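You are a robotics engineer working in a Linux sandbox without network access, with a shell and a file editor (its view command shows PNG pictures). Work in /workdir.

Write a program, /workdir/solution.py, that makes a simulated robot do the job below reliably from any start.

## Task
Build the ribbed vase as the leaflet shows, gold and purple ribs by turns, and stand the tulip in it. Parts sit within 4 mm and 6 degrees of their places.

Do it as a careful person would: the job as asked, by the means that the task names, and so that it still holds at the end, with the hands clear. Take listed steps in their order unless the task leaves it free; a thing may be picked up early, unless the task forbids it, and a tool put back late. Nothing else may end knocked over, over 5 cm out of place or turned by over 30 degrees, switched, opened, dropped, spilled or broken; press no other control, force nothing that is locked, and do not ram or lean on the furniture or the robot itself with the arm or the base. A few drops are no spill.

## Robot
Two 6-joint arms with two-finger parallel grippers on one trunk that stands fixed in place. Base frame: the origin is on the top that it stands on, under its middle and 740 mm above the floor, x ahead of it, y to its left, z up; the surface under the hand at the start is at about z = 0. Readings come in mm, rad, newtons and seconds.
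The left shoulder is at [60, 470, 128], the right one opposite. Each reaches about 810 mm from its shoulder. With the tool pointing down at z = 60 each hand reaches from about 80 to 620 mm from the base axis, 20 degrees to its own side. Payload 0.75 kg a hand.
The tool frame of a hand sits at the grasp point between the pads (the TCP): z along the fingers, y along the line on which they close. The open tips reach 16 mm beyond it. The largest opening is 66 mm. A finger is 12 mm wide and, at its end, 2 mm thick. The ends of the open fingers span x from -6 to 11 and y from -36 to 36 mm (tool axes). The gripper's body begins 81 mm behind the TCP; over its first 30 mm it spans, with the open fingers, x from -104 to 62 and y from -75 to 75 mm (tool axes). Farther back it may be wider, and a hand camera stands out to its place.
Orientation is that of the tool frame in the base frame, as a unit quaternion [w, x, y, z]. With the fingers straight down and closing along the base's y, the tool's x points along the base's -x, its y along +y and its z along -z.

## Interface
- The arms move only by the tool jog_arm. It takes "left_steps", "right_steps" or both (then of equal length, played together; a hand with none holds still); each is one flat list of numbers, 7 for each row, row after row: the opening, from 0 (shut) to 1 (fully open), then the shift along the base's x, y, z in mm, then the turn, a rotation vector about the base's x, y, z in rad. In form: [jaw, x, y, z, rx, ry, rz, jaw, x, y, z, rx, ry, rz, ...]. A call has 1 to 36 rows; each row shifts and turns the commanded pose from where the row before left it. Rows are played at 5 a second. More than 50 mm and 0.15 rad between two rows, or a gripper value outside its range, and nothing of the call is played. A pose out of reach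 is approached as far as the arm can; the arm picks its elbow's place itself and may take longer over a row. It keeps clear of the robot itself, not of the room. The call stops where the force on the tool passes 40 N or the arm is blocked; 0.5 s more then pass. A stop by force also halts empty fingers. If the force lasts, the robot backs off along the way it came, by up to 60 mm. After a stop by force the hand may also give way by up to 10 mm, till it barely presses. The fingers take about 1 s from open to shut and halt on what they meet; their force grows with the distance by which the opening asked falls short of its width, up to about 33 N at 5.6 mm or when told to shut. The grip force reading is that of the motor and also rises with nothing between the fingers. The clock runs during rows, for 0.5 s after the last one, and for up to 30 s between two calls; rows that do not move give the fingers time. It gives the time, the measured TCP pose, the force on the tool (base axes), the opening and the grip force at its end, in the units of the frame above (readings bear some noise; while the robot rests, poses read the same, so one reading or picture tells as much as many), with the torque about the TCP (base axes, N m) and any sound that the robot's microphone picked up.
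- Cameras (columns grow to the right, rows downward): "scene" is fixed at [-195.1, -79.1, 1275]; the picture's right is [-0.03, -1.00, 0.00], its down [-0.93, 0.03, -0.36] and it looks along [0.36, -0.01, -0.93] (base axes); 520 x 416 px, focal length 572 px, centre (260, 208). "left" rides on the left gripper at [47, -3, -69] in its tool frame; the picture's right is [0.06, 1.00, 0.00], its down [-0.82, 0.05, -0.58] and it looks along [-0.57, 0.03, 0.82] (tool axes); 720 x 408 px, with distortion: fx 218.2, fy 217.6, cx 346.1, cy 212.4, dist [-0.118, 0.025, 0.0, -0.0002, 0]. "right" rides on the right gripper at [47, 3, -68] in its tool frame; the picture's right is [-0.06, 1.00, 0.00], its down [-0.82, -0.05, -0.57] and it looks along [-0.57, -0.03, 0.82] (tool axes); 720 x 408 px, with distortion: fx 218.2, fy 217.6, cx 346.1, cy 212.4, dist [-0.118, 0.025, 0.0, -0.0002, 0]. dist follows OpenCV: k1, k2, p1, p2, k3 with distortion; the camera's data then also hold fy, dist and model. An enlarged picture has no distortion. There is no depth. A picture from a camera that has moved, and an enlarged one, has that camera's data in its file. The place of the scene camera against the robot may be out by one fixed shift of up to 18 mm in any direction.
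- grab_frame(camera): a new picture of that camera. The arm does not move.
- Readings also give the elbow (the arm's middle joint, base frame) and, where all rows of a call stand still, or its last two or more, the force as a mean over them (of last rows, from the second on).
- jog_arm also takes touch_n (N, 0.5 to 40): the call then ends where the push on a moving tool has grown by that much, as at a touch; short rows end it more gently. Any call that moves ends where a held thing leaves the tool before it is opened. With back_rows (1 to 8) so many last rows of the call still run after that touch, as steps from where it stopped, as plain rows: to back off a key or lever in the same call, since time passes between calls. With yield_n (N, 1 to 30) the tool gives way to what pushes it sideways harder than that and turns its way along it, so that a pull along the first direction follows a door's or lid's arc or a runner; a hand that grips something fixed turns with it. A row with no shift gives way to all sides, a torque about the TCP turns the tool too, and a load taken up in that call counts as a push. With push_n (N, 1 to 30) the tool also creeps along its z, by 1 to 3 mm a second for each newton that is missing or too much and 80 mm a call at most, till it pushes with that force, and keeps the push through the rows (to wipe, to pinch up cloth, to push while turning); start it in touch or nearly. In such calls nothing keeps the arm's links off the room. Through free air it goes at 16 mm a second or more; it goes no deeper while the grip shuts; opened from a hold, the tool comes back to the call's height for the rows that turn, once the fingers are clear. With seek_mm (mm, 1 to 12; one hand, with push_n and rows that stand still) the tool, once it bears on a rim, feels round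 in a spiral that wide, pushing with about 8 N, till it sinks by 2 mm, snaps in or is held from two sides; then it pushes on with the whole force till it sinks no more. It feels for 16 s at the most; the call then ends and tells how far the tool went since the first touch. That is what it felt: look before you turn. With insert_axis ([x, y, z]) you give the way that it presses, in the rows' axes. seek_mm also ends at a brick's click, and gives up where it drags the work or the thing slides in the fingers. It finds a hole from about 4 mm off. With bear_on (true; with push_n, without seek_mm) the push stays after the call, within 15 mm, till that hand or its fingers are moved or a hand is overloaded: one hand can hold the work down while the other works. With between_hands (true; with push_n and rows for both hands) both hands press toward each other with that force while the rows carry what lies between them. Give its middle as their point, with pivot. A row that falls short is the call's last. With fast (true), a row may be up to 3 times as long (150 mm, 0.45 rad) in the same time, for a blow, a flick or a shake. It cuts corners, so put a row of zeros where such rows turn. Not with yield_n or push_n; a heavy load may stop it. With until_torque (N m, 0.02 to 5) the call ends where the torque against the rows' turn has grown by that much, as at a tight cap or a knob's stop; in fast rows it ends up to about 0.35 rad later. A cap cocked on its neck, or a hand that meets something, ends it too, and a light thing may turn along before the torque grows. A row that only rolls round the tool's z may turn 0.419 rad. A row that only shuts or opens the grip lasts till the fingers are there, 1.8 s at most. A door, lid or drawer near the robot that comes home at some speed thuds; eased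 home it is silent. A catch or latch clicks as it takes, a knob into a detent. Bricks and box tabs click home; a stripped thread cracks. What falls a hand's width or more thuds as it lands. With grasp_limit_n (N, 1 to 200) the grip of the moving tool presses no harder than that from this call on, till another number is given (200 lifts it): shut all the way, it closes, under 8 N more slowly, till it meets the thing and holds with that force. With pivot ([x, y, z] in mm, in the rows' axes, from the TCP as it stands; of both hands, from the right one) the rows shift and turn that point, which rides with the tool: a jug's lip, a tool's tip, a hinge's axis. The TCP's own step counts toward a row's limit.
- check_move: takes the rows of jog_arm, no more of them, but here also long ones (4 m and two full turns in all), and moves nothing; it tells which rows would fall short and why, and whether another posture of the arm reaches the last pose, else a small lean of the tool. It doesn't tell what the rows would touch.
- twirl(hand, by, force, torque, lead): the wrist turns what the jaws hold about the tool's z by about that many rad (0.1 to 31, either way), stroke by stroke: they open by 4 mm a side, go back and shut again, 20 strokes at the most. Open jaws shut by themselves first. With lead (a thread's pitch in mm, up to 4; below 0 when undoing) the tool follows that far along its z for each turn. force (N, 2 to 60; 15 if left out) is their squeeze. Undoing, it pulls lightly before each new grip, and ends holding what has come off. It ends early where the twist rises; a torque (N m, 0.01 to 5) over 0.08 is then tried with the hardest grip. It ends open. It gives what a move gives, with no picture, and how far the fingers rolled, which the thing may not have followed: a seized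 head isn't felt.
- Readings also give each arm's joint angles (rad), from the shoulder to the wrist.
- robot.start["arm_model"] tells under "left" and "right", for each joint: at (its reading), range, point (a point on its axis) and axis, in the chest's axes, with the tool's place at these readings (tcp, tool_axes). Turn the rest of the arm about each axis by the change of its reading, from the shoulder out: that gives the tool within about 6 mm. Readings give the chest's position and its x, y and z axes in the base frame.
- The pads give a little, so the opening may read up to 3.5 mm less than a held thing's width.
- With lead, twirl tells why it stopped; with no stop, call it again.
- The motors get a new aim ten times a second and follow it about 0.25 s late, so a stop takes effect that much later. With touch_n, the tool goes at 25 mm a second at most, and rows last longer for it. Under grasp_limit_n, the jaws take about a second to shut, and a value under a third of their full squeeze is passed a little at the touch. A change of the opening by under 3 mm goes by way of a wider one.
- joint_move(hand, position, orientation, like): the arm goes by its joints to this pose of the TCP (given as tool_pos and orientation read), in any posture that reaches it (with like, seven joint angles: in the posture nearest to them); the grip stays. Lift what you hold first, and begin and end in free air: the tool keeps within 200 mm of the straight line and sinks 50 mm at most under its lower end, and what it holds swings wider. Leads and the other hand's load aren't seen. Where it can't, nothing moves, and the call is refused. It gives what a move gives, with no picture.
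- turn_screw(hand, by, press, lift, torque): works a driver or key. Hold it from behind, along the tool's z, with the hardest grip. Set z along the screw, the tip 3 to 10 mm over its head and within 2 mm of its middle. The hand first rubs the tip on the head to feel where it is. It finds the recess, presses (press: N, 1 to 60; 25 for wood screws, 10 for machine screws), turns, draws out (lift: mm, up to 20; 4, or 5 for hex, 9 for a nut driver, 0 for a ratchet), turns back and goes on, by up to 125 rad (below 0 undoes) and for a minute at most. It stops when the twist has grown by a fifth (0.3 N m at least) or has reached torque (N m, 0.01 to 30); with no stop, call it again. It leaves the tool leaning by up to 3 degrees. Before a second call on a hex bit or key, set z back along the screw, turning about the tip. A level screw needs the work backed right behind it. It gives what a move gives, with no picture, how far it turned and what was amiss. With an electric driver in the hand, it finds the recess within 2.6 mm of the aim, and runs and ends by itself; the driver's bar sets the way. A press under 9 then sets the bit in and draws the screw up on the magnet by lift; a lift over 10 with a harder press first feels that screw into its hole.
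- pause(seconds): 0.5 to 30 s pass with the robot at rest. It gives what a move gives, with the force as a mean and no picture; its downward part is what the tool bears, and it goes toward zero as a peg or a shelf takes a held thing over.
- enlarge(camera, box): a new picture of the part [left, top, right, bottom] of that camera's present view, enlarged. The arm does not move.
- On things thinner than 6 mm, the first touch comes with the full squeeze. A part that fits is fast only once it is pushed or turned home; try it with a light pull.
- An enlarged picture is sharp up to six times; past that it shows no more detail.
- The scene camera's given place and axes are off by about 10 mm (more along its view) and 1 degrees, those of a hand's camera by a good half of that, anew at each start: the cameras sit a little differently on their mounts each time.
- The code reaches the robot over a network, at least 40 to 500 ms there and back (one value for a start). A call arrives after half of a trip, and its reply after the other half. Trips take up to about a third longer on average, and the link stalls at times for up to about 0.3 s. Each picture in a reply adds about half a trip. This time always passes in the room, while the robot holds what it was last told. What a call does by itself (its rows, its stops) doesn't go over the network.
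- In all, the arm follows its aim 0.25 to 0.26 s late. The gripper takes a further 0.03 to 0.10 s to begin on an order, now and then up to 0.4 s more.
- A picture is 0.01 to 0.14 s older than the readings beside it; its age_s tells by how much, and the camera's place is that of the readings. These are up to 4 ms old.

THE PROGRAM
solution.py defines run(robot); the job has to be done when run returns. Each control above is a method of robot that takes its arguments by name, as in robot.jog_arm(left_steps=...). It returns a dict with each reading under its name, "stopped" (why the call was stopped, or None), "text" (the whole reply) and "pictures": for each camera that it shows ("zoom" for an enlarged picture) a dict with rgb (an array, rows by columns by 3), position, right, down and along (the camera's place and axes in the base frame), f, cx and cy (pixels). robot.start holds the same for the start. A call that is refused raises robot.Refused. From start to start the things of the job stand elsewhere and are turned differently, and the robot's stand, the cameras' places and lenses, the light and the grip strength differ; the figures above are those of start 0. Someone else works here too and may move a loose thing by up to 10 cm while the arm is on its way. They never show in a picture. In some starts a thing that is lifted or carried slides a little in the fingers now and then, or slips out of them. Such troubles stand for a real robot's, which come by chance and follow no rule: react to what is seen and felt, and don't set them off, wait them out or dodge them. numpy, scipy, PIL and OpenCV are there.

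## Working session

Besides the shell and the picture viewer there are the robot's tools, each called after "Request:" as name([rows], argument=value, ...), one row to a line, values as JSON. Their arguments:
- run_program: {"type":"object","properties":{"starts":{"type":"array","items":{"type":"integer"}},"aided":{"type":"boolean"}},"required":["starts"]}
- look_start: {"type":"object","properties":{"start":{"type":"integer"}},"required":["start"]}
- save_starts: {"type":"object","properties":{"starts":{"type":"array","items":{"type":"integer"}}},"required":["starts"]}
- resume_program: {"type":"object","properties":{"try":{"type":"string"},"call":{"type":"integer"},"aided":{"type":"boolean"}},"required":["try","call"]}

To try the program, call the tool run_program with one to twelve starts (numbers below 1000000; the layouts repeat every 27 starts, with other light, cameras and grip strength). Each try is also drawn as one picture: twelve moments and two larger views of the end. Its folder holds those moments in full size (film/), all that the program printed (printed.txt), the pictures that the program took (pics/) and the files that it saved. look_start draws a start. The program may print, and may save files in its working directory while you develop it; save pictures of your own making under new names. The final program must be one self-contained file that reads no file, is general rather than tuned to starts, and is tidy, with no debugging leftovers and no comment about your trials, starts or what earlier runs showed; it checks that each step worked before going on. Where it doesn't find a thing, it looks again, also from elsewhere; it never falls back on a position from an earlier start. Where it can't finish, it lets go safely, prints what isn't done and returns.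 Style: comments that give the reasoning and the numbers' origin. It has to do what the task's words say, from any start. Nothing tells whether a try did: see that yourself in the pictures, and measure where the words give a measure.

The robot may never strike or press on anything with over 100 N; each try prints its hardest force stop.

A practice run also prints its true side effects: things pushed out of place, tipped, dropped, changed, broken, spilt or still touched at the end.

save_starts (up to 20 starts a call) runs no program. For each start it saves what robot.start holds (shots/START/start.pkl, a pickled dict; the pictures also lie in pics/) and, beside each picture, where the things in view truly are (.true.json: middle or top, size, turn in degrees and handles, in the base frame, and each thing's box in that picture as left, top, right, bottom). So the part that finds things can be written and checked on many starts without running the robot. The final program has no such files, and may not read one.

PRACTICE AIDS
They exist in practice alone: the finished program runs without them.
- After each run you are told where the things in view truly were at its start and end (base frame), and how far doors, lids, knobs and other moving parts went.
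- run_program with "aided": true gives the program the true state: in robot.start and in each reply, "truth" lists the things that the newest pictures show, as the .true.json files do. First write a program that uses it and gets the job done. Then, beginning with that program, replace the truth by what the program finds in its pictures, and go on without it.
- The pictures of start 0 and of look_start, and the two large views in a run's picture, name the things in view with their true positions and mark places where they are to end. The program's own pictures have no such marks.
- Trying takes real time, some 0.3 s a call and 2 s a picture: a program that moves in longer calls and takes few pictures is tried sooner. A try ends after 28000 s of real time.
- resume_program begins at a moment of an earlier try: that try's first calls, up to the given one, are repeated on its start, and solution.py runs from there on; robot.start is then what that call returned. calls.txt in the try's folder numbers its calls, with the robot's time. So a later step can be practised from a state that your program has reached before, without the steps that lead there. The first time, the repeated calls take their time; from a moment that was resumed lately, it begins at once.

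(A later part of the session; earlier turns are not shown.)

```bash
cd /workdir; wc -l src/*.py; cat src/e_job.py
```

```text
  291 src/a_base.py
  346 src/b_arm.py
  263 src/c_world.py
  155 src/d_see.py
  670 src/e_job.py
 1725 total


# ----------------------------------------------------------------- the job

def hand_pose(p, yaw=0.0, tilt=0.0, roll=0.0):
    """Fingers down, the camera looking toward `yaw`; tilt swings the tips that way too."""
    return Pose(p, about(EZ, yaw) @ about(EY, -tilt) @ about(EX, roll) @ DOWN)


def best_of(candidates, penalty):
    """The (score, item) that is best after its penalty, which is only worked out where it can matter."""
    best = (-math.inf, None)
    for score, item in sorted(candidates, key=lambda c: -c[0]):
        if score <= best[0]:
            break
        best = max(best, (score - penalty(item), item), key=lambda c: c[0])
    return best


def awkwardness(q):
    """Straight elbows and wrists, and joints near their stops, move the tool less finely."""
    return 5 * max(0, 0.7 - q[2]) + 4 * max(0, 0.7 - q[4]) + 0.4 * abs(q[3]) + 2 * max(0, abs(q[5]) - 2.6)


def resting(shape, pose):
    """A fitted pose, raised by as much as it sinks into the mat or the table."""
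    return pose.shifted(0, 0, max(0, -Thing(shape, pose).gap_to(FLOOR)))


def squared(grip, tool):
    """A part's pose in the tool's frame, keeping only what the pads allow: a shift along them and a turn between them."""
    return Pose().nudged(Pose().to(grip @ tool) * vec(1, 0, 1, 0, 1, 0)) @ tool.inv()


@functools.cache
def clear_of(shape, grasp):
    """How far back from a grasp the fingers are clear of the part; None if the part does not fit the hand there."""
    part = [Thing(shape)]
    if Thing(hand_shape(round(grasp.width) + 4), grasp.tool).gap_to(part) < 1:
        return None
    return next((by for by in range(45, 200, 10) if Thing(hand_shape(0), backed(grasp.tool, by)).gap_to(part) > 8), None)


def room_between(giver, taker):
    """The clearance between two holds on one part, as the taker comes, as both hold and as the giver opens."""
    old, new = giver.grasp, taker.grasp
    return min(Thing(hand_shape(round(a)), taker.tool).gap_to([Thing(hand_shape(round(b)), giver.tool)])
               for a, b in ((new.opening, old.width), (new.width, old.width), (new.width, old.release)))


# A way to hold a part: the hand, its grasp, the tool's pose in the part's frame (the grasp's, spun
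# round the part or as measured), and how far back from there the fingers are clear of it.
Hold = namedtuple("Hold", "score arm grasp tool clear")

# Where a hold brings a part: a seat, with the part's spin there and the height from which it is
# let go. For a handover the seat is in the air and `taker` is the other hand's hold.
Plan = namedtuple("Plan", "score hold seat spin drop taker", defaults=[None])

# A plan that scores under this is tight or awkward enough to look for a detour.
POOR = -12


class Job:
    def __init__(self, robot):
        self.link = Link(robot)
        self.arms = [Arm(self.link, "left"), Arm(self.link, "right")]
        self.foot = Thing(FOOT, Pose((0, 0, FOOT_TOP)))
        self.furniture = FIXTURES + [self.foot]
        # The part in hand, the hold on it, and its pose in the tool's frame.
        self.held = self.hold = self.grip = None
        # How often each (hand, grasp, seat's name) has failed.
        self.failures = Counter()
        ribs = [Part(f"{kind.colour} rib {n % 3 + 1}", kind, rack_seat(y, 0 if abs(y) == 190 else 180))
                for n, (kind, y) in enumerate(zip([GOLD] * 3 + [PURPLE] * 3, RACK_PLACES))]
        self.parts = ribs + [Part("tube", TUBE, HOLDER), Part("collar", COLLAR), Part("tulip", TULIP)]

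    # ---- where things are

    @property
    def holder(self):
        return self.hold and self.hold.arm

    def other(self, arm):
        return self.arms[arm is self.arms[0]]

    def limbs(self, arm, q=None, gap=None):
        """An arm's hand, forearm and load."""
        things = limb(arm, arm.joints() if q is None else q, arm.gap() if gap is None else gap)
        return things + ([Thing(self.held.shape, things[0].pose @ self.grip)] if arm is self.holder else [])

    def scenery(self, but=None):
        return [t for t in self.furniture + self.parts if t.pose is not None and t is not but and t is not self.held]

    def clearance(self, arm):
        """How near the arm and its load come to anything, as a function of its joint angles."""
        neighbour = self.limbs(self.other(arm))
        things, gap = self.scenery() + FLOOR + neighbour[2:], max(arm.gap(), arm.jaw * MAX_GAP)
        # The other arm is given 20 mm more, as only part of it is modelled.
        return lambda q: min(min(t.gap_to(things), t.gap_to(neighbour[:2]) - 20) for t in self.limbs(arm, q, gap))

    def slot(self, angle):
        # From the gate, 18 mm farther out, a rib comes in without passing over its neighbours.
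        return Seat(angle, self.foot.pose @ Pose(SLOT_RADIUS * heading(angle), about(EZ, angle)), [15], 18 * heading(angle) + 34 * EZ)

    def middle_seat(self, part):
        """Heights of the tube, collar and tulip over the foot's top, from the parts' own sizes."""
        z, entries, drops = {"tube": (-16, [147, 16], (0, 4, 8)), "collar": (112, [19], (0,)),
                             "tulip": (-12, [154], range(8, 50, 7))}[part.name]
        return Seat(part.name, self.foot.pose.shifted(0, 0, z), entries, (max(entries[0], 142 - z) + 16) * EZ, drops)

    def clearings(self, part, posture):
        """Seats on the mat for a part in this posture, those with most room round them first."""
        things, seats = self.scenery(part), []
        for x, y, yaw in itertools.product(range(-80, 140, 30), range(-270, 271, 45), range(0, 360, 30)):
            pose = Pose(R=about(EZ, yaw)) @ posture
            pose = pose.shifted(vec(x, y, BOARD_Z - pose(part.shape.corners)[:, 2].min()) - pose(part.shape.centre) * [1, 1, 0])
            corners = pose(part.shape.corners)[:, :2]
            if np.all((corners > BOARD_BOX[::2]) & (corners < BOARD_BOX[1::2])) and (yaw == 0 or part.kind is not COLLAR):
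                seats.append((Thing(part.shape, pose).gap_to(things) - norm((pose.p - part.middle())[:2]) / 100, pose))
        return [Seat("mat", pose, [], 50 * EZ, (2,)) for room, pose in sorted(seats, key=lambda s: -s[0])[:12] if room > 8]

    # ---- moving

    def check(self, stopped):
        """Turn a lost load or a cut-short move into a Trouble."""
        if stopped and self.held:
            self.link.call("pause", seconds=1.5)
        if self.held and self.holder.gap() < 0.5 * self.hold.grasp.width:
            part, tool = self.held, self.holder.pose()
            self.hold = self.held = part.pose = part.seat = None
            part.doubt, part.last_seen = True, tool.p
            raise Trouble(f"the {part.name} slipped out of the fingers")
        if stopped:
            raise Trouble(f"a move was cut short: {stopped}")

    def withdraw(self, arm):
        """After a mishap the hand may be in among things: a load comes out upward, bare fingers backward."""
        clearance = self.clearance(arm)
        for _ in range(14):
            out = arm.pose().shifted(15 * EZ) if arm is self.holder else backed(arm.pose(), 15)
            if clearance(arm.joints()) > 2.5 or arm.solve(out, 0.05) is None:
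                break
            self.glide(arm, out, 5, False)

    def go(self, arm, goal):
        """Take a clear way to a pose or to joint angles."""
        self.withdraw(arm)
        q = arm.solve(goal, 0.05) if isinstance(goal, Pose) else goal
        corners = None if q is None else route(arm, q, self.clearance(arm))
        if corners is None:
            raise Trouble(f"the {arm.side} arm has no clear way")
        self.check(arm.follow(arm.sweep(corners)))

    def glide(self, arm, goal, speed, free=True):
        self.check(arm.glide(goal, speed, free))

    def park(self, arm):
        """High beside its own stand, the hand is out of the other's way."""
        arm.jaw = 1.0
        q = arm.inverse(hand_pose((230, -arm.sign * 420, 290), arm.sign * 30))
        if arm.travel(arm.joints(), q) > 40:
            self.go(arm, q)

    # ---- looking

    def look(self, arm, thing):
        """An enlarged picture of a thing; the full one before it fixes the camera's place."""
        view = arm.look()
        uv = view.pixels(thing.pose(thing.shape.corners))
        rim = 22 * view.f[0] / norm(thing.middle() - view.pose.p)
        low = np.clip(uv.min(0) - rim, 0, view.size - 40)
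        high = np.clip(uv.max(0) + rim, low + 40, view.size)
        close = arm.look(vec(low, high).astype(int).tolist())
        close.blockers, close.whole = self.blockers(thing, self.arms), view
        close.joints = {each: each.joints() for each in self.arms}
        return close

    def blockers(self, thing, arms):
        return self.scenery(thing) + [t for arm in arms for t in self.limbs(arm)[:2 if thing is self.held else 3]]

    def viewpoints(self, arm, thing, heights, dips, taken=()):
        """The best (score, joint angles) from which the arm's camera sees a thing, well apart from those taken.

        `heights` are in degrees over the thing, `dips` how far it lies toward the fingers in the picture."""
        centre, here, eye = thing.middle(), arm.joints(), arm.mount().p
        flat = thing.shape is GOLD.shape
        candidates = []
        for yaw, height, dip, far in itertools.product(range(0, 360, 15), heights, dips, (200, 250, 320)):
            sight = heading(yaw) * math.cos(math.radians(height)) - EZ * math.sin(math.radians(height))
            if any(sight @ unit(centre - place) > math.cos(math.radians(35)) for place in taken):
                continue
            tool = hand_pose(centre - far * sight, yaw, 55 - height - dip) @ Pose(-eye)
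            q = arm.solve(tool, 0.15)
            if q is not None:
                side_on = flat * 5 * (1 - min(abs(sight @ thing.pose.R[:, 1]), 0.9))
                candidates.append((-far / 100 - arm.travel(here, q) / 400 - side_on - awkwardness(q) - abs(height - heights[0]) / 20, q))
        clearance = self.clearance(arm)
        things = self.blockers(thing, [self.other(arm)])

        def penalty(q):
            if clearance(q) < 18:
                return math.inf
            hand = limb(arm, q, MAX_GAP)[0]
            camera = hand.pose(eye)
            points = thing.pose(outline(thing.shape, thing.pose.inv()(camera), 6.0)[0])
            return 8 * hidden(camera, points, things + [hand]).mean()

        return best_of(candidates, penalty)

    def views_of(self, thing, arms, heights, dips, count=2):
        """Enlarged pictures of a thing from different sides, by the arm that is best placed."""
        arm, (_, q) = max(((arm, self.viewpoints(arm, thing, heights, dips)) for arm in arms), key=lambda c: c[1][0])
        views, arm.jaw = [], 1.0
        if len(arms) > 1:
            self.park(self.other(arm))
        self.withdraw(arm)
        tried = []
        while q is not None and len(tried) < count + 2:
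            tried.append((arm.true_pose(q) @ arm.mount()).p)
            corners = route(arm, q, self.clearance(arm))
            if corners:
                self.check(arm.follow(arm.sweep(corners)))
                views.append(self.look(arm, thing))
            q = self.viewpoints(arm, thing, heights, dips, tried)[1] if len(views) < count else None
        if not views:
            raise Trouble("no camera can be brought into view")
        return views

    def survey(self):
        """Calibrate both arms on the mat's grid, in postures that turn every joint, high over all parts."""
        views = {}
        for arm in self.arms:
            # The foot stands about this far ahead and to the right; the grid search allows for 160 mm either way.
            arm.errors[:2] = -250, 60
            views[arm] = [arm.place_view(View(self.link.state["pictures"][arm.side]), 8)]
        for arm in self.arms:
            if not arm.fixes:
                arm.errors[:4] = self.other(arm).errors[:4]
        for x, y, z, yaw, tilt, roll in ((20, 140, 230, 0, 0, 0), (30, 200, 240, 60, -10, 0), (60, 140, 230, -40, 15, 0),
                                         (40, 150, 215, 95, 0, 0), (20, 200, 215, 10, -20, 15), (40, 180, 215, 30, 20, -15)):
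            goals = {arm: arm.solve(hand_pose((x, -arm.sign * y, z), arm.sign * yaw, tilt, arm.sign * roll)) for arm in self.arms}
            self.check(self.link.follow({arm: arm.sweep([q]) for arm, q in goals.items() if q is not None}))
            for arm in self.arms:
                views[arm].append(arm.look(cells=1 if arm.fixes else 8))
        for arm in self.arms:
            if len(arm.fixes) < 3:
                raise Trouble(f"the {arm.side} camera does not find the mat")
            arm.finger_points = finger_edge_points(views[arm], arm.read_mount)
            arm.refit()
            arm.teal = np.median(np.vstack([v.log_colours(1.0)[mat_mask(v)] for v in views[arm]]), 0)
            for view in views[arm]:
                view.teal = arm.teal
        views = [view for arm in self.arms for view in views[arm] if view.fixed]
        self.furniture += [Thing(STANDS, self.arms[1].base()), Thing(LEAFLET, leaflet_pose(views))]
        for part in self.parts[-2:]:
            self.spot(part, views)

    def spot(self, part, views):
        """Look for a part that lies loose; it gets the pose that the pictures agree with best, if any."""
        best = 0.45
        for view in sorted(views, key=lambda v: -likeness(v, part.kind.colour).sum())[:4]:
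            view.blockers = self.scenery(part)
            for guess in lying_guesses(view, part.kind):
                pose, share = fit([view], part.kind.colour, part.kind.face, guess, (5, 5, 2, 4, 4, 4))
                if share > best:
                    best, part.pose = share, pose
        return best > 0.45

    def find(self, part):
        """Measure a part from two sides; if it is not where it was, search the table, nearest first."""
        if part.pose is not None:
            if self.measure(part):
                return
            part.last_seen, part.pose, part.seat = part.middle(), None, None
        spots = [vec(x, y, 0) for x in (-130, 0, 130) for y in (-400, -250, -90, 90, 250)]
        for spot in [part.last_seen * [1, 1, 0]] + sorted(spots, key=lambda s: norm((s - part.last_seen)[:2])):
            try:
                views = self.views_of(Thing(Shape(box((-60, 60), (-60, 60), (9, 10))), Pose(spot)), self.arms, (70, 55), (-20,), 1)
            except Trouble:
                continue
            if self.spot(part, [views[0].whole]):
                if self.measure(part):
                    return
                part.pose = None
        raise Trouble(f"the {part.name} is nowhere to be seen")

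    def measure(self, part):
        """Refit a part's pose from two sides; True if it is there."""
        kind = part.kind
        views = self.views_of(part, self.arms, (35, 50, 20) if part.seat else (60, 70, 45), (0, -20))
        pose, share = fit(views, kind.colour, kind.face, part.pose, (4, 4, 4, 4, 4, 4))
< truncated lines 298-387 >
...enery(part)
        for hold in holds:
            arm, grasp, ways = hold.arm, hold.grasp, []
            bound = hold.score - grasp.cost - 6 * self.failures[arm, grasp, seat.name]
            if best and -grasp.cost <= best.score:
                break
            if best and bound <= best.score:
                continue
            for spin in part.kind.spins:
                home = seat.pose @ spin @ hold.tool
                gate = home.shifted(seat.gate)
                # A hand that is there already should not swing round for a small gain.
                cost = min(4 * norm(arm.pose().to(home)[3:]), 2) if arm is self.holder else 0
                # A purple rib gets between the gold ones only over their tops or from farther out.
                if part.kind is PURPLE and seat.name in SLOT_ANGLES:
                    cost += 5 * all(arm.solve(gate.shifted(d)) is None for d in (100 * EZ, 60 * heading(seat.name)))
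                for drop in seat.drops:
                    end = home.shifted(drop * EZ)
                    ways.append(((spin, drop), cost + drop / 8, [(gate, grasp.width), (home.shifted(0, 0, seat.gate[2] - 6), grasp.width),
                                                                 (end, grasp.release), (backed(end, hold.clear), grasp.release)]))
            score, way = self.rate(arm, ways, things)
            if way and (not best or bound + score > best.score):
                best = Plan(bound + score, hold, seat, *way)
        return best

    def meeting(self, part, *holds):
        """The best (score, pose) for a part in the air at which both hands can hold it, pointing at each other."""
        tools = {hold.arm: hold.tool for hold in holds}
        left, right = (tools[arm] for arm in self.arms)
        across = unit(right.R[:, 2] - left.R[:, 2])
        side = unit(np.cross(across, max(left.R.T, key=lambda axis: -abs(axis @ across))))
        frame = Pose((left.p + right.p) / 2, np.column_stack([side, across, np.cross(side, across)]))
        candidates = []
        for x, z, yaw, roll in itertools.product((220, 290, 360), (210, 280), (-25, 0, 25), range(0, 360, 30)):
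            pose = self.arms[0].base() @ Pose((x, 0, z), about(EZ, yaw) @ about(EY, roll)) @ frame.inv()
            stops = [(hold.arm, hold.arm.solve(backed(pose @ hold.tool, by), 0.2)) for hold in holds for by in (0, hold.clear)]
            if all(q is not None for _, q in stops):
                candidates.append((-max(awkwardness(q) for _, q in stops) - abs(yaw) / 50, (pose, stops)))
        things = self.scenery(part) + FLOOR

        def penalty(candidate):
            pose, stops = candidate
            limbs = [limb(arm, q, MAX_GAP) for arm, q in stops]
            room = min(t.gap_to(things) for t in [Thing(part.shape, pose)] + sum(limbs, []))
            return 0 if min(room, limbs[0][1].gap_to(limbs[2]), limbs[2][1].gap_to(limbs[0])) > 25 else math.inf

        score, candidate = best_of(candidates, penalty)
        return score, candidate and candidate[0]

    def plan_handover(self, part, holds, seat):
        """The best way to pass a part to the other hand, so that this can bring it to a seat; or None."""
        holds, pairs = list(holds), []
        for grasp, arm in itertools.product(part.kind.grasps, self.arms):
            givers, clear = [hold for hold in holds if hold.arm is not arm], clear_of(part.shape, grasp)
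            put = givers and clear and self.plan(part, [Hold(0, arm, grasp, grasp.tool, clear)], seat)
            for giver, spin in itertools.product(givers if put else [], part.kind.spins[::3]):
                if giver.tool.R[:, 2] @ spin.R @ grasp.tool.R[:, 2] < 0.3:
                    failed = self.failures[giver.arm, giver.grasp, "air"] + self.failures[arm, grasp, "air"]
                    pairs.append((giver.score - giver.grasp.cost / 8 + put.score - 3 * failed,
                                  (giver, put.hold._replace(tool=spin @ grasp.tool))))
        poses = {}

        def penalty(pair):
            room = room_between(*pair)
            if room < 8 or len(poses) > 25:
                return math.inf
            score, poses[pair] = self.meeting(part, *pair)
            return 0.4 * max(0, 16 - room) - score

        score, pair = best_of(pairs, penalty)
        return pair and Plan(score, pair[0], Seat("air", poses[pair], [], 0 * EZ), Pose(), 0, pair[1])

    def choose(self, part, seat):
        """Straight to the seat; else by way of the other hand; else first to a place where it can be taken anew."""
        holds = itertools.tee(self.holds(part, part.pose, part.seat), 1)[0]

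        def reach(goal):
            best = self.plan(part, copy.copy(holds), goal)
            if not best or best.score < POOR:
                other = self.plan_handover(part, copy.copy(holds), goal)
                best = other if other and (not best or other.score - 3 > best.score) else best
            return best

        best = reach(seat)
        if not best and not part.seat:
            rests = [part.origin] if part.origin else (
                rest for rest in self.clearings(part, part.kind.lying[0]) if self.plan(part, self.holds(part, rest.pose, None), seat))
            best = next(filter(None, map(reach, rests)), None)
        if not best:
            part.doubt = True
            raise Trouble(f"no grasp brings the {part.name} to its place")
        return best

    # ---- handling

    def take(self, part, hold):
        """Shut the fingers on a part, which the other hand may be holding."""
        arm, grasp, kind, giver = hold.arm, hold.grasp, part.kind, self.holder
        if not giver:
            self.park(self.other(arm))
        arm.jaw = grasp.opening / MAX_GAP
        self.go(arm, backed(part.pose @ hold.tool, hold.clear))
        if giver:
            part.pose = giver.pose() @ self.grip
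        spread, pivot = ((0.4, 0.4, 0.4, 2, 1, 1), Pose(part.pose.p)) if part.seat else ((2, 2, 0.7, 1, 1, 1.5), None)
        pose, share = fit([self.look(arm, part)], kind.colour, kind.face, part.pose, spread, pivot)
        if share < 0.35:
            part.doubt = True
            raise Trouble(f"the {part.name} is not where it was")
        part.pose = resting(part.shape, pose)
        tool = part.pose @ hold.tool
        self.glide(arm, backed(tool, hold.clear - 8), 5)
        self.glide(arm, backed(tool, 14), 8)
        self.glide(arm, backed(tool, 5), 4)
        self.glide(arm, tool, 3, bool(part.seat or giver))
        if part.seat or giver:
            arm.settle(tool, within=0.8, tries=2)
        there = norm(arm.pose().p - tool.p) < 5
        if there:
            arm.set_jaw(0)
        # The pads give by about a tenth of a wide part's width.
        if not there or abs(arm.gap() - 0.95 * grasp.width) > 2 + 0.04 * grasp.width:
            self.release(hold, grasp.opening)
            part.doubt = True
            raise Trouble(f"the fingers missed the {part.name}")
        given, self.hold, self.held = self.hold, hold, part
        # Shutting, the fingers square the part to themselves.
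        self.grip = squared(arm.pose().inv() @ part.pose, hold.tool)
        if given:
            self.release(given, given.grasp.release)
            self.park(giver)

    def lift(self):
        arm, part = self.holder, self.held
        tool, rise, part.seat = arm.pose(), (part.seat.gate[2] if part.seat else 40) * EZ, None
        self.glide(arm, tool.shifted(rise / 2), 3, False)
        self.glide(arm, tool.shifted(rise), 6, False)

    def release(self, hold, gap):
        hold.arm.set_jaw(gap)
        tool = hold.arm.pose()
        self.glide(hold.arm, backed(tool, 20), 4)
        self.glide(hold.arm, backed(tool, hold.clear), 8)

    def let_go(self, seat):
        hold, part = self.hold, self.held
        # With the push taken off first, the hand does not jump as the fingers open.
        self.glide(hold.arm, hold.arm.pose(), 4, False)
        self.hold = self.held = None
        part.pose, part.seat, part.doubt = seat.pose, seat if seat.entries else None, True
        self.release(hold, hold.grasp.release)

    def miss(self, home):
        """Where the held part's tip is against its place at this pose of the tool."""
        tip = self.grip(self.held.kind.tip)
        return self.holder.pose()(tip) - home(tip)

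    def sink(self, home, level, aside=np.zeros(2)):
        """Down to a level over home or to a stop. The arm gives by 1 mm for 2 N, so a stop is pushed with 12 N."""
        stalls = 0
        while stalls < 2 and (now := self.miss(home))[2] > level + 1:
            # The seat guides the part, and the hand goes with it.
            across = aside + np.clip(now[:2] - aside, -1, 1)
            self.glide(self.holder, home.shifted(across, max(now[2] - 6, level - 1)), 2, False)
            stalls = stalls + 1 if now[2] - self.miss(home)[2] < 0.8 else 0
        return self.miss(home)[2]

    def lower(self, plan, offsets):
        """Lower the held part into its seat; True once it is in. After a miss it is back at the gate."""
        arm, seat = self.holder, plan.seat
        home, tip, aside = seat.pose @ plan.spin @ self.grip.inv(), self.grip(self.held.kind.tip), np.zeros(2)
        self.go(arm, home.shifted(seat.gate))
        self.glide(arm, home.shifted(0, 0, seat.gate[2] - 6), 6)
        for entry, level in zip(seat.entries, seat.entries[1:] + [plan.drop or -3]):
            for aside in [aside + seat.pose.R[:2, :2] @ o for o in offsets]:
                if self.miss(home)[2] > entry + 10:
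                    self.glide(arm, home.shifted(aside, entry + 7), 4)
                arm.settle(home.shifted(aside, entry + 3.5), tip, 0.6)
                self.glide(arm, home.shifted(aside, entry - 3), 2, False)
                # Heights are good to 2 mm, so only a part that sinks by over twice that has gone in.
                if self.sink(home, max(level, entry - 18), aside) < entry - 4.5:
                    break
                self.glide(arm, home.shifted(aside, entry + 6), 3, False)
            else:
                self.glide(arm, home.shifted(aside, seat.gate[2] - 6), 5, False)
                self.glide(arm, home.shifted(seat.gate), 6)
                return False
            while (height := self.miss(home)[2]) > level + 32:
                self.glide(arm, home.shifted(aside, max(height - 25, level + 14)), 5)
        self.sink(home, level, aside)
        return True

    def insert(self, plan, seat_for):
        """Bring the held part into the plan's seat and let it go there."""
        part, to_vase = self.held, plan.seat.name == seat_for().name
        for spread in (1.2, 1.8, 2.5):
            self.go(self.holder, plan.seat.pose.shifted(plan.seat.gate) @ plan.spin @ self.grip.inv())
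            self.measure_grip(to_vase and part.name not in ("collar", "tulip"))
            self.park(self.other(self.holder))
            plan = self.plan(part, self.holds(part, part.pose, None), seat_for() if to_vase else plan.seat)
            if plan is None:
                raise Trouble(f"the {part.name} has slid too far in the fingers")
            if self.lower(plan, [vec(0, 0)] + [spread * heading(a)[:2] for a in (0, 180, 90, 270)]):
                return self.let_go(plan.seat)
        raise Trouble(f"the {part.name} does not go in")

    def hand_over(self, plan):
        part, taker = self.held, plan.taker
        self.park(taker.arm)
        self.go(self.holder, plan.seat.pose @ self.grip.inv())
        self.measure_grip(False)
        if room_between(self.hold._replace(tool=self.grip.inv()), taker) < 5:
            raise Trouble(f"the {part.name} has slid too far in the fingers")
        self.take(part, taker)

    def lay(self, plan):
        """Lay the held part on the mat."""
        arm, home = self.holder, plan.seat.pose @ plan.spin @ self.grip.inv()
        self.go(arm, home.shifted(plan.seat.gate))
        self.glide(arm, home.shifted(0, 0, 12), 6)
        self.glide(arm, home.shifted(0, 0, plan.drop), 3, False)
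        self.let_go(plan.seat)

    def set_down(self):
        """Lay the held part on a clear stretch of the mat, turned as it is."""
        part = self.held
        for seat in self.clearings(part, Pose(R=self.holder.pose().R @ self.grip.R)):
            if plan := self.plan(part, self.holds(part, part.pose, None), seat):
                return self.lay(plan)

    def put(self, part, seat_for):
        """Bring a part to its place in the vase; `seat_for` tells where that is by now."""
        # A rib that leans by 2.5 mm at its middle would bar the tube's way, though the task allows 4.
        play = 12 if part.kind is TULIP else 2.5 if part.shape is GOLD.shape else 4
        self.failures.clear()
        for _ in range(12):
            plan = None
            try:
                if not self.held and part.doubt:
                    self.find(part)
                seat, pressing = seat_for(), False
                if part.seat and part.seat.name == seat.name:
                    beside, above, lean = part.offset(seat)
                    if beside < play and abs(above) < 3.5 and lean < 6:
                        return
                    # Pulled out of the foot, a rib jams and lifts it; so it is only ever pressed farther in.
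                    pressing, play = part.shape is GOLD.shape and above < 12, max(play, 4)
                plan = self.choose(part, seat)
                if not self.held:
                    self.take(part, plan.hold)
                    if pressing:
                        self.sink(seat.pose @ self.grip.inv(), -3)
                        self.let_go(seat)
                        continue
                    self.lift()
                if plan.taker:
                    self.hand_over(plan)
                elif plan.seat.entries:
                    self.insert(plan, seat_for)
                else:
                    self.lay(plan)
            except Trouble as trouble:
                print(trouble)
                for hold in filter(None, (plan.hold, plan.taker) if plan else ()):
                    self.failures[hold.arm, hold.grasp, plan.seat.name] += 1
        raise Trouble(f"the {part.name} is not in its place")

    def build(self):
        self.survey()
        # The leaflet: gold ribs, then purple ones between them, the tube, the collar, the tulip.
        for part, angle in zip(self.parts, (270, 30, 150, 90, 330, 210)):
            self.put(part, functools.partial(self.slot, angle))
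        for part in self.parts[6:]:
            self.put(part, functools.partial(self.middle_seat, part))

    def leave(self):
        if self.held:
            self.set_down()
        for arm in self.arms:
            if arm is not self.holder:
                self.park(arm)


def run(robot):
    job = Job(robot)
    for step in (job.build, job.leave):
        try:
            step()
        except Trouble as trouble:
            print("not done:", trouble)
```

```bash
cd /workdir; sed -n 290,390p src/e_job.py; cat runs/020_start3/spy.txt; cat runs/020_start3/printed.txt
```

```text
        views = self.views_of(part, self.arms, (35, 50, 20) if part.seat else (60, 70, 45), (0, -20))
        pose, share = fit(views, kind.colour, kind.face, part.pose, (4, 4, 4, 4, 4, 4))
        if share < 0.6 and not part.seat and self.spot(part, [views[0].whole]):
            pose, share = fit(views, kind.colour, kind.face, part.pose, (5, 5, 5, 8, 8, 5))
        if share > 0.45:
            part.pose, part.doubt = resting(part.shape, pose), False
            if part.seat and part.offset(part.seat)[0] > 15:
                part.seat = None
        return share > 0.45

    def measure_foot(self):
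        """The foot has a millimetre and two degrees of play between its stops, and each rib stirs it."""
        views = [self.look(arm, self.foot) for arm in self.arms]
        # Its rim always shows; its slots, which alone tell its turn, are hidden once most ribs are in.
        for colour, shape, turning in (("marble", FOOT, 0.1), ("holes", FOOT_HOLES, 1)):
            pose, share = fit(views, colour, shape, self.foot.pose, (0.7, 0.7, 0.1, 0.1, 0.1, turning))
            if share > 0.5:
                self.foot.pose = pose

    def measure_grip(self, with_foot):
        """The other hand looks how the part sits in the fingers."""
        arm, viewer, part = self.holder, self.other(self.holder), self.held
        kind, rib = part.kind, part.shape is GOLD.shape
        for rise in (0, 40, 40):
            if rise:
                self.go(arm, arm.pose().shifted(rise * EZ))
            part.pose = arm.look().tool @ self.grip
            if self.viewpoints(viewer, part, (30, 45, 15), (0, 15))[0] > POOR:
                break
        views = self.views_of(part, [viewer], (30, 45, 15), (0, 15))
        if with_foot:
            self.measure_foot()
        # The holding arm creeps by a millimetre or two meanwhile, so each view is moved along with it.
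        tool = arm.pose()
        for view in views:
            view.pose = tool @ arm.pose(view.joints[arm]).inv() @ view.pose
        # It can only have slid along the pads and turned between them.
        best = (None, 0.0)
        for angle in (0, 12, -12, 25, -25, 40, -40):
            guess = tool @ Pose(R=about(EY, angle)) @ self.grip
            best = max(best, fit(views, kind.colour, kind.face, guess, (4, 0.7, 4, 0.5 if rib else 1.5, 5, 0.5 if rib else 1.5), tool),
                       key=lambda f: f[1])
            if best[1] > 0.7:
                break
        if best[1] < 0.35:
            raise Trouble(f"the {part.name} cannot be made out in the fingers")
        part.pose, self.grip = best[0], tool.inv() @ best[0]

    # ---- planning

    def rate(self, arm, ways, things):
        """The best (score, choice) of some ways, each a choice, its cost and the tool's poses with the fingers' gaps."""
        candidates = []
        for choice, cost, stops in ways:
            qs = list(itertools.takewhile(lambda q: q is not None, (arm.solve(tool) for tool, _ in stops)))
            if len(qs) == len(stops) and abs(np.diff(qs, axis=0)).max() < 1.0:
                candidates.append((-cost - max(map(awkwardness, qs)), (choice, qs, [gap for _, gap in stops])))

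        def penalty(way):
            _, qs, gaps = way
            room = 7.0
            for q, gap in zip(qs + [(a + b) / 2 for a, b in zip(qs, qs[1:])], gaps + gaps[1:]):
                hand, fore = limb(arm, q, gap)
                # Fingertips may brush the table, which they cannot push away.
                room = min(room, hand.gap_to(things), 2 * hand.gap_to(FLOOR) + 4, fore.gap_to(things + FLOOR) - 8)
                if room < 0:
                    return math.inf
            return 1.5 * (7 - room) + 5 * max(0, 2 - room)

        score, way = best_of(candidates, penalty)
        return score, way and way[0]

    def holds(self, part, pose, source):
        """The ways to get hold of a part that has this pose, in the source seat if any; the surest grasps first."""
        if part is self.held and pose is part.pose:
            yield self.hold._replace(score=0, tool=self.grip.inv())
            return
        lift, things = (source.gate[2] if source else 40) * EZ, self.scenery(part)
        for grasp, arm in itertools.product(sorted(part.kind.grasps, key=lambda g: g.cost), self.arms):
            if clear := clear_of(part.shape, grasp):
                tools = [(spin @ grasp.tool, pose @ spin @ grasp.tool) for spin in part.kind.spins]
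                # What lies loose is best taken from straight above.
                ways = [(spun, (not source) * 5 * (1 + tool.R[2, 2]),
                         [(backed(tool, clear), grasp.opening), (tool, grasp.opening), (tool.shifted(lift), grasp.width)])
                        for spun, tool in tools if tool.R[2, 2] < -0.2]
                score, spun = self.rate(arm, ways, things)
                if spun:
                    yield Hold(score, arm, grasp, spun, clear)

    def plan(self, part, holds, seat):
        """The best way to bring a part straight to a seat with one of these holds; or None."""
        best, things = None, self.scenery(part)
        for hold in holds:
            arm, grasp, ways = hold.arm, hold.grasp, []
            bound = hold.score - grasp.cost - 6 * self.failures[arm, grasp, seat.name]
            if best and -grasp.cost <= best.score:
                break
            if best and bound <= best.score:
                continue
            for spin in part.kind.spins:
                home = seat.pose @ spin @ hold.tool
[37 #18] survey fixes [6, 4] leaflet [200.   0.   0.] est [121.6  76.9  14.5] err [ 1.6  1.9 -0.5] tilt 1/0 yaw 1/8 | est [125.8 -90.8  17.3] err [ 2.8 10.2 -1.7] tilt 92/86 yaw 175/179[0.4, 0.43, 0.4, 0.48]
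== gold rib 1 from call 18
[37 #18] choose gold rib 1 left>270 score -1 at [ 0.  0. 60.] z [ 0.3  0.  -1. ] drop 0
[73 #28] take gap 5.5 [0.96] slip [-0.6  0.  -0.6  0.  -0.   0. ]
[109 #43] measure_foot [-0.3  0.2] 0.0 [0.94, 0.85] true [([215.0, 0.0], -90.0), ([240.0, 0.0], -90.0)]
[109 #43] measure_grip est [  0.9 -60.  123.9] err [-0.1 -1.  -0.1] tilt 1/0 yaw -90/-90 tip moved [0.8 0.5 1.7] turned [-0.1  0.7  0.1] [1.0]
[156 #62] lower True est [  0.  -41.4  88.3] err [-1.  -0.4 -0.7] tilt 0/1 yaw -90/-90 calls 17
[181 #72] measure gold rib 1 True est [ -0.1 -42.1  88.9] err [-0.1 -1.1  0.9] tilt 1/0 yaw -90/-90 [0.91] off [1.2 0.9 0.9]
== gold rib 2 from call 72
[181 #72] choose gold rib 2 left>30 score -0 at [ 0.  0. 60.] z [ 0.  0. -1.] drop 0
[202 #82] take gap 5.7 [0.93] slip [-0.5 -0.  -0.4 -0.   0.1  0. ]
[227 #96] measure_foot [-0.2 -0. ] 0.0 [0.89, 0.97] true [([215.0, 0.0], -90.0), ([240.0, 0.0], -90.0)]
[227 #96] measure_grip est [ 51.2  30.8 122.5] err [ 0.2 -0.2  0.5] tilt 2/1 yaw 30/30 tip moved [ 1.9 -0.3  4.5] turned [-0.1  1.7  0.2] [0.9]
[265 #112] lower True est [36.7 19.8 88.3] err [-0.3  0.8  0.3] tilt 0/1 yaw 30/30 calls 15
[286 #122] measure gold rib 2 True est [35.8 20.3 88.7] err [-0.2  0.3  0.7] tilt 0/0 yaw 31/30 [0.92] off [0.5 0.6 0.3]
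== gold rib 3 from call 122
[286 #122] choose gold rib 3 left>150 score -0 at [ 0.  0. 60.] z [ 0.  0. -1.] drop 0
[307 #131] take gap 5.6 [1.0] slip [-0.3 -0.   0.  -0.   0.1  0. ]
[333 #145] measure_foot [-0.1 -0.5] 0.1 [0.92, 0.93] true [([215.0, -1.0], -90.0), ([240.0, 0.0], -90.0)]
[333 #145] measure_grip est [-55.   29.8 122.3] err [-1.  -0.2  0.3] tilt 1/0 yaw 151/151 tip moved [2.4 1.  2.3] turned [ 0.1  1.2 -0.5] [0.98]
[378 #163] lower True est [-36.4  18.9  88.9] err [-0.4  0.9  0.9] tilt 0/1 yaw 150/150 calls 17
[399 #173] measure gold rib 3 True est [-35.   21.   89.9] err [-0.   2.   1.9] tilt 1/0 yaw 156/150 [0.79] off [1.3 1.7 0.6]
== purple rib 1 from call 173
[399 #173] choose purple rib 1 right>air score -10 at [-14.   0. 102.] z [ 0.6  0.  -0.8] drop 0
[435 #182] take gap 5.5 [1.0] slip [-0.4  0.   1.3  0.   0.   0. ]
[478 #194] measure_grip est [  4.9   7.7 281.8] err [-0.1  0.7  0.8] tilt 10/10 yaw 90/90 tip moved [ 0.4  1.  -0. ] turned [-0.3  0.6  0.5] [0.99]
[510 #206] take gap 5.3 [1.0] slip [-0.3  0.  -0.3  0.  -0.2 -0. ]
[510 #206] choose purple rib 1 left>90 score -9 at [ 6.  0. 28.] z [-0.8  0.  -0.6] drop 0
[543 #219] measure_foot [ 0.3 -1.2] 0.7 [0.89, 0.73] true [([215.0, -1.0], -90.0), ([240.0, 0.0], -90.0)]
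[543 #219] measure_grip est [  2.   58.1 122.5] err [-1.   1.1  1.5] tilt 1/1 yaw 90/91 tip moved [-0.2  0.1 -0.7] turned [ 0.2  0.8 -0.2] [0.99]
[610 #249] lower True est [ 0.1 37.7 88.5] err [ 0.1 -1.3  0.5] tilt 1/0 yaw 91/91 calls 29
[642 #261] measure purple rib 1 True est [-0.6 39.6 88.8] err [-0.6  0.6  0.8] tilt 0/0 yaw 91/91 [0.98] off [0.5 0.6 0.2]
== purple rib 2 from call 261
[642 #261] choose purple rib 2 right>330 score -2 at [ 0.  0. 60.] z [-0.5  0.  -0.9] drop 0
[671 #271] take gap 5.5 [1.0] slip [-0.  -0.   0.3  0.  -0.1 -0. ]
[699 #285] measure_foot [-0.5 -1.5] 0.7 [0.78, 0.05] true [([216.0, -5.0], -89.0), ([241.0, -3.0], -90.0)]
[699 #285] measure_grip est [ 51.6 -26.2 119.5] err [ 0.6 -0.2  0.5] tilt 1/1 yaw -29/-30 tip moved [ 0.7 -1.7  3.4] turned [-0.  -0.8 -0.1] [0.94]
[743 #305] lower True est [ 36.6 -20.5  88.2] err [ 0.6 -0.5  0.2] tilt 1/0 yaw -29/-30 calls 19
[764 #315] measure purple rib 2 True est [ 36.4 -20.2  88.9] err [0.4 0.8 0.9] tilt 1/0 yaw -29/-30 [0.89] off [1.8 0.6 0.7]
== purple rib 3 from call 315
[764 #315] choose purple rib 3 right>210 score -2 at [ 0.  0. 60.] z [-0.5  0.  -0.9] drop 0
[790 #326] take gap 6.3 [0.66] slip [ 0.1  0.  -0.6 -0.   0.   0. ]
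[819 #340] measure_foot [ 0.1 -1.2] 0.7 [0.93, 0.1] true [([216.0, -4.0], -89.0), ([241.0, -3.0], -90.0)]
[819 #340] measure_grip est [-52.1 -27.9 126. ] err [-1.1  0.1  0. ] tilt 1/1 yaw -150/-150 tip moved [-1.2  1.4  0.8] turned [-0.3 -0.   0.6] [0.96]
[861 #358] lower True est [-34.2 -20.4  88.1] err [-0.2 -1.4  0.1] tilt 1/1 yaw -149/-149 calls 17
[886 #368] measure purple rib 3 True est [-35.2 -20.5  89.1] err [-1.2 -0.5  1.1] tilt 0/0 yaw -150/-149 [0.99] off [1.8 0.9 0.1]
== tube from call 368
[886 #368] choose tube left>tube score -4 at [  6.1   0.  155.5] z [-0.9  0.  -0.5] drop 8
[936 #380] take gap 22.2 [0.76] slip [-0.3 -0.3 -0.1 -0.2  0.2  0. ]
[973 #395] measure_foot [0.4 0.5] 0.7 [0.91, 0.23] true [([217.0, -2.0], -89.0), ([241.0, -3.0], -90.0)]
[973 #395] measure_grip est [ -1.2   1.4 272.7] err [-1.2  0.4  1.7] tilt 2/2 yaw 107/16 tip moved [-0.6 -1.  -0. ] turned [ 0.9 -1.3 -0.8] [0.98]
[1026 #417] lower True est [  0.7  -1.7 100.7] err [-0.3 -0.7  0.7] tilt 0/0 yaw 106/14 calls 21
[1054 #428] measure tube True est [ 0.2  1.1 93.1] err [-0.8  1.1  0.1] tilt 2/0 yaw 1/14 [0.78] off [ 0.7 -0.2  1.5]
== collar from call 428
[1065 #434] measure collar True est [120.4  75.7  14.7] err [ 0.4  0.7 -0.3] tilt 0/0 yaw -2/8 [0.88]
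[1065 #434] choose collar left>collar score -1 at [ 0.   0.  17.5] z [ 0.  0. -1.] drop 0
[1081 #442] take gap 56.3 [0.96] slip [ 0.2  0.4  1.  -0.   0.   0. ]
[1112 #452] measure_grip est [  0.9   2.9 195.5] err [-1.1  0.9  0.5] tilt 2/1 yaw 90/102 tip moved [-0.3  0.9  0.8] turned [0.7 1.2 0.2] [0.97]
[1149 #468] lower True est [ -0.2  -0.5 148.8] err [-1.2  0.5 -0.2] tilt 1/0 yaw 91/103 calls 15
[1172 #478] measure collar True est [  0.4  -1.7 148.7] err [-0.6 -1.7 -0.3] tilt 1/0 yaw 4/103 [0.63] off [ 2.2 -0.1  0.7]
== tulip from call 478
[1192 #485] measure tulip True est [122.4 -99.7  20.2] err [0.4 1.3 1.2] tilt 87/86 yaw -180/179 [0.92]
[1192 #485] choose tulip right>tulip score -4 at [  8.   0. 164.] z [-1.  0. -0.] drop 8
[1229 #494] take gap 6.8 [0.98] slip [-0.1  0.2 -1.2 -0.  -0.   0. ]
[1256 #504] measure_grip est [ -0.2   0.1 290.2] err [-0.2 -0.9  2.2] tilt 1/1 yaw -136/-145 tip moved [-3.   0.6  1.9] turned [-2.5  0.3  0.4] [0.97]
[1305 #523] lower True est [  1.    1.1 136.1] err [ 1.  -0.9  2.1] tilt 0/0 yaw -134/-144 calls 18
[1335 #534] measure tulip True est [ -2.4  -1.1 130.3] err [-0.4 -0.1  1.3] tilt 3/3 yaw 1/-144 [0.88] off [3.1 1.1 2.9]
```

```bash
cd /workdir; cat src/a_base.py
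```

```text
"""Build the ribbed vase and stand the tulip in it."""
import copy
import functools
import itertools
import math
from collections import Counter, namedtuple

import cv2
import numpy as np
from scipy import ndimage as ndi
from scipy.sparse.csgraph import dijkstra
from scipy.spatial import ConvexHull
from scipy.spatial.transform import Rotation

BOARD_Z = 8.0
BOARD_BOX = (-115.0, 165.0, -320.0, 320.0)
PITCH = 20.0
GRID_ORIGIN = np.array([5.0, 0.0])
FOOT_R, FOOT_TOP = 64.0, 30.0
EX, EY, EZ = np.eye(3)
DOWN = np.diag([-1.0, 1.0, -1.0])


class Trouble(Exception):
    """A step that cannot be finished."""


# ---------------------------------------------------------------- geometry

def vec(*parts):
    return np.hstack(parts).astype(float)


def unit(a):
    return a / np.maximum(np.linalg.norm(a, axis=-1, keepdims=True), 1e-12)


def norm(a):
    return float(np.linalg.norm(a))


def turn(w):
    return cv2.Rodrigues(np.asarray(w, float))[0]


def rotvec(R):
    return Rotation.from_matrix(R).as_rotvec()


def about(axis, degrees):
    return turn(axis * math.radians(degrees))


def heading(degrees):
    return vec(math.cos(math.radians(degrees)), math.sin(math.radians(degrees)), 0)


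def wrap(angle, period=2 * math.pi):
    return (angle + period / 2) % period - period / 2


class Pose:
    """A rigid frame: its origin p and its axes, the columns of R."""

    def __init__(self, p=(0, 0, 0), R=np.eye(3)):
        self.p, self.R = np.array(p, float), np.array(R, float)

    def __matmul__(self, other):
        return Pose(self.p + self.R @ other.p, self.R @ other.R)

    def __call__(self, points):
        return np.asarray(points, float) @ self.R.T + self.p

    def inv(self):
        return Pose(-self.R.T @ self.p, self.R.T)

    def shifted(self, *d):
        return Pose(self.p + vec(*d), self.R)

    def nudged(self, step):
        """Shifted by step[:3] and turned about its own origin by step[3:]."""
        return Pose(self.p + step[:3], turn(step[3:]) @ self.R)

    def to(self, other):
        """The step that nudges this frame onto the other."""
        return vec(other.p - self.p, rotvec(other.R @ self.R.T))


# ----------------------------------------------------------------- cameras

class View:
    """A picture, its lens, and the pose from which it was taken."""

    def __init__(self, pic):
        self.rgb = np.asarray(pic["rgb"])
        self.size = np.array(self.rgb.shape[1::-1])
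        self.f = vec(pic["f"], pic.get("fy", pic["f"]))
        # The given centre counts from the pixels' edges, arrays from their middles.
        self.centre = vec(pic["cx"], pic["cy"]) - 0.5
        self.dist = np.zeros(4) if pic.get("dist") is None else np.array(pic["dist"])[:4]
        u, _, vt = np.linalg.svd(np.array([pic["right"], pic["down"], pic["along"]], float).T)
        self.read = Pose(pic["position"], u @ vt)
        self.pose = self.read
        self.tool = None

    def _distort(self, xy):
        k1, k2, p1, p2 = self.dist
        x, y = xy[..., 0], xy[..., 1]
        r2 = x * x + y * y
        gain = 1 + k1 * r2 + k2 * r2 * r2
        return np.stack([x * gain + 2 * p1 * x * y + p2 * (r2 + 2 * x * x),
                         y * gain + 2 * p2 * x * y + p1 * (r2 + 2 * y * y)], -1)

    def pixels(self, points, pose=None):
        c = (pose or self.pose).inv()(points)
        return self._distort(c[..., :2] / np.maximum(c[..., 2:], 1.0)) * self.f + self.centre

    def sights(self, uv):
        """Unit lines of sight through these pixels, in the camera's own axes."""
        seen = (np.asarray(uv, float) - self.centre) / self.f
        xy = seen.copy()
        for _ in range(12):
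            xy += 0.8 * (seen - self._distort(xy))
        return unit(np.concatenate([xy, np.ones_like(xy[..., :1])], -1))

    def rays(self, uv):
        return self.sights(uv) @ self.pose.R.T

    def on_level(self, uv, z):
        rays = self.rays(uv)
        return self.pose.p + rays * ((z - self.pose.p[2]) / np.minimum(rays[..., 2:], -1e-3))

    def shows(self, uv, margin=2):
        return np.all((uv >= margin) & (uv <= self.size - 1 - margin), -1)

    def log_colours(self, blur):
        """Logarithms turn the light's strength and cast into mere offsets."""
        return np.log(cv2.GaussianBlur(self.rgb.astype(np.float32), (0, 0), blur) + 6)


def sample(image, uv):
    """Bilinear values of an image at pixel places of any shape."""
    flat = np.clip(uv.reshape(-1, 2), -1e4, 1e4)[:, ::-1].T
    if image.ndim == 2:
        return ndi.map_coordinates(image, flat, order=1, mode="nearest").reshape(uv.shape[:-1])
    return np.stack([sample(image[..., c], uv) for c in range(image.shape[2])], -1)


# ------------------------------------------- the camera's place over the mat

def mat_mask(view):
    """The pixels that have the mat's teal, judged against this picture's own teal."""
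    g = view.log_colours(1.0)
    green, blue, light = g[..., 1] - g[..., 0], g[..., 2] - g[..., 1], g.mean(2)
    seed = (green > 0.12) & (abs(blue) < 0.3) & (light > 3.1) & (light < 5.0)
    if seed.sum() < 300:
        return np.zeros(seed.shape, bool)
    green0 = np.percentile(green[seed], 65)
    seed &= green > 0.7 * green0
    blue0, light0 = np.median(blue[seed]), np.median(light[seed])
    return ((green > 0.55 * green0) & (abs(blue - blue0) < 0.14)
            & (light > light0 - 0.9) & (light < light0 + 0.6))


def grid_points(view, mat, sigma):
    """Points on the mat's pale lines: pixel places, directions and weights."""
    g = np.log(view.rgb.astype(np.float32).mean(2) + 6)
    gx, gy, xx, xy, yy = (ndi.gaussian_filter(g, sigma, order=o)
                          for o in ((0, 1), (1, 0), (0, 2), (1, 1), (2, 0)))
    spread = np.hypot((xx - yy) / 2, xy)
    across, along = (xx + yy) / 2 - spread, (xx + yy) / 2 + spread
    angle = 0.5 * np.arctan2(-2 * xy, yy - xx)
    nx, ny = np.cos(angle), np.sin(angle)
    crest = -(gx * nx + gy * ny) / np.minimum(across, -1e-9)
    dx, dy, strength = crest * nx, crest * ny, -across * sigma ** 2
    ok = (ndi.binary_erosion(mat, iterations=int(2 * sigma + 0.5)) & (abs(dx) <= 0.5) & (abs(dy) <= 0.5)
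          & (abs(along) < 0.5 * abs(across)) & (strength > 0.006))
    # Grain makes crests too, but only a line's neighbours share its direction.
    w = np.where(ok, strength, 0)
    c2, s2, total = (ndi.gaussian_filter(w * k, 2 * sigma) for k in (np.cos(2 * angle), np.sin(2 * angle), 1))
    smooth = 0.5 * np.arctan2(s2, c2)
    ok &= (np.hypot(c2, s2) > 0.6 * total) & (np.cos(2 * (smooth - angle)) > 0.6)
    rows, cols = np.nonzero(ok)
    best = np.argsort(-strength[ok])[:5000]
    uv = np.stack([cols + dx[ok], rows + dy[ok]], 1)[best]
    tangent = np.stack([-np.sin(smooth[ok]), np.cos(smooth[ok])], 1)[best]
    weight = strength[ok][best]
    return uv, tangent, np.minimum(weight / np.percentile(weight, 70), 1) if len(weight) else weight


def square_to_grid(R, sights, normals, weight):
    """Turn the camera till the lines run along the board's axes, wherever they lie.

    Gives the new axes, which coordinate each point's line fixes, and which points agree."""
    index = np.arange(len(sights))
    for width in (0.2, 0.15, 0.1, 0.07, 0.05, 0.04, 0.04):
        n = normals @ R.T
        scale = np.sqrt(np.maximum(1 - (sights @ R.T)[:, :2] ** 2, 0.05))
        axis = np.argmin(abs(n[:, :2] / scale), 1)
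        miss = (n[:, :2] / scale)[index, axis]
        J = np.cross(n, np.eye(3)[axis]) / scale[index, axis][:, None]
        Jw = J.T * (weight / (1 + (miss / width) ** 2) ** 2)
        R = turn(-np.linalg.solve(Jw @ J + 0.3 * np.eye(3), Jw @ miss)) @ R
    return R, 1 - axis, (abs(miss) < 0.2) & ((sights @ R.T)[:, 2] < -0.25)


def fit_grid(pose, sights, coord, weight, apart, focal):
    """Pull the points onto their nearest lines, on a patch that grows from one spot."""
    index = np.arange(len(sights))
    for width, reach in ((2, 50), (1.5, 60), (1.5, 80), (1, 110), (1, 150), (1, 220),
                         (1, 400), (0.7, 2000), (0.5, 2000), (0.5, 2000)):
        rays = sights @ pose.R.T
        length = (pose.p[2] - BOARD_Z) / np.maximum(-rays[:, 2], 0.05)
        off = wrap(pose.p[coord] + rays[index, coord] * length - GRID_ORIGIN[coord], PITCH)
        slope = np.eye(3)[coord]
        slope[:, 2] = rays[index, coord] / np.maximum(-rays[:, 2], 0.05)
        per_mm = focal / (length * np.linalg.norm(slope, axis=1))
        miss = off * per_mm
        J = np.hstack([slope, np.cross(rays * length[:, None], slope)]) * per_mm[:, None]
        Jw = J.T * (weight / (1 + (miss / width) ** 2) ** 2 * (PITCH * per_mm > 4) * (apart < reach))
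        info = Jw @ J
        pose = pose.nudged(-np.linalg.solve(info + np.diag([1e-2] * 3 + [3e3] * 3), Jw @ miss))
    return float(weight @ (abs(miss) < 0.5) / weight.sum()), pose, info


def misplaced_teal(view, mat, pose, shifts):
    """For each shift of the camera, the share of teal that would lie where no mat can show."""
    rows, cols = np.nonzero(ndi.binary_erosion(mat, iterations=2)[::3, ::3])
    step = max(1, len(rows) // 2500)
    rays = view.sights(3.0 * np.stack([cols, rows], 1)[::step]) @ pose.R.T
    rays = rays[rays[:, 2] < -0.15]
    eye = (pose.p + shifts)[:, None]
    low, high = (eye[..., :2] + rays[:, :2] * ((z - eye[..., 2:]) / rays[:, 2:]) for z in (BOARD_Z, FOOT_TOP))
    x, y = low[..., 0], low[..., 1]
    x0, x1, y0, y1 = BOARD_BOX
    wrong = (x < x0 - 2) | (x > x1 + 2) | (y < y0 - 2) | (y > y1 + 2)
    wrong |= (abs(x + 30) < 17) & (abs(abs(y) - 190) < 66)
    wrong |= ((abs(x - 100) < 18) & (abs(y - 150) < 18)) | ((abs(x - 100) < 15) & (abs(y + 140) < 15))
    wrong |= np.minimum(np.hypot(x, y), np.linalg.norm(high, axis=-1)) < FOOT_R - 2
    return wrong.mean(1)


def locate_camera(view, guess, cells):
    """The camera's true pose over the mat and that pose's covariance, or None.

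    The grid gives the pose but for whole squares; `cells` is how many squares the guess
    may be out, which the outlines of the mat and of the things on it then settle."""
    mat = mat_mask(view)
    height = guess.p[2] - BOARD_Z
    sigma = float(np.clip(0.4 * view.f[0] / max(height, 50), 1, 3))
    uv, tangent, weight = grid_points(view, mat, sigma)
    if len(uv) < 150:
        return None
    sights = view.sights(uv)
    R, coord, keep = square_to_grid(guess.R, sights, unit(np.cross(sights, view.sights(uv + tangent))), weight)
    if min((keep & (coord == 0)).sum(), (keep & (coord == 1)).sum()) < 50:
        return None
    sights, coord, weight = sights[keep], coord[keep], weight[keep]
    rays = sights @ R.T
    flat = rays[:, :2] / -rays[:, 2:]
    own = flat[np.arange(len(flat)), coord]
    spots = flat[::max(1, len(flat) // 40)]
    near = np.exp(-((spots[:, None] - flat) ** 2).sum(2) * (height / 70) ** 2) * weight * rays[:, 2] ** 2
    order = np.argsort(-np.minimum(near[:, coord == 0].sum(1), near[:, coord == 1].sum(1)))
    best = (0.0, None, None)
    for spot in order[:25:5]:
        # Round one spot, the lines' spacing gives the height and their phase the place.
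        heights = height + np.arange(-30.0, 31.0)
        waves = np.exp(2j * np.pi / PITCH * np.outer(heights, own)) * near[spot]
        sums = np.stack([waves[:, coord == k].sum(1) for k in (0, 1)], 1)
        k = np.argmax(abs(sums).sum(1))
        xy = guess.p[:2] + wrap(GRID_ORIGIN - np.angle(sums[k]) * PITCH / (2 * np.pi) - guess.p[:2], PITCH)
        apart = np.linalg.norm(flat - spots[spot], axis=1) * height
        fit = fit_grid(Pose(vec(xy, heights[k] + BOARD_Z), R), sights, coord, weight, apart, view.f[0] / sigma)
        best = max(best, fit, key=lambda f: f[0])
        if best[0] > 0.85:
            break
    share, pose, info = best
    if share < 0.75:
        return None
    pose = pose.shifted(np.round((guess.p - pose.p)[:2] / PITCH) * PITCH, 0)
    if cells:
        span = range(-cells, cells + 1)
        shifts = PITCH * np.array([(i, j, 0) for i in span for j in span])
        wrong = misplaced_teal(view, mat, pose, shifts)
        first, second = np.argsort(wrong)[:2]
        if wrong[second] - wrong[first] < 0.008:
            return None
        pose = pose.shifted(shifts[first])
    # Neighbouring points share their errors, so each counts as good to 0.6 px only.
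    return pose, 0.36 * np.linalg.inv(info + 1e-6 * np.eye(6))
```

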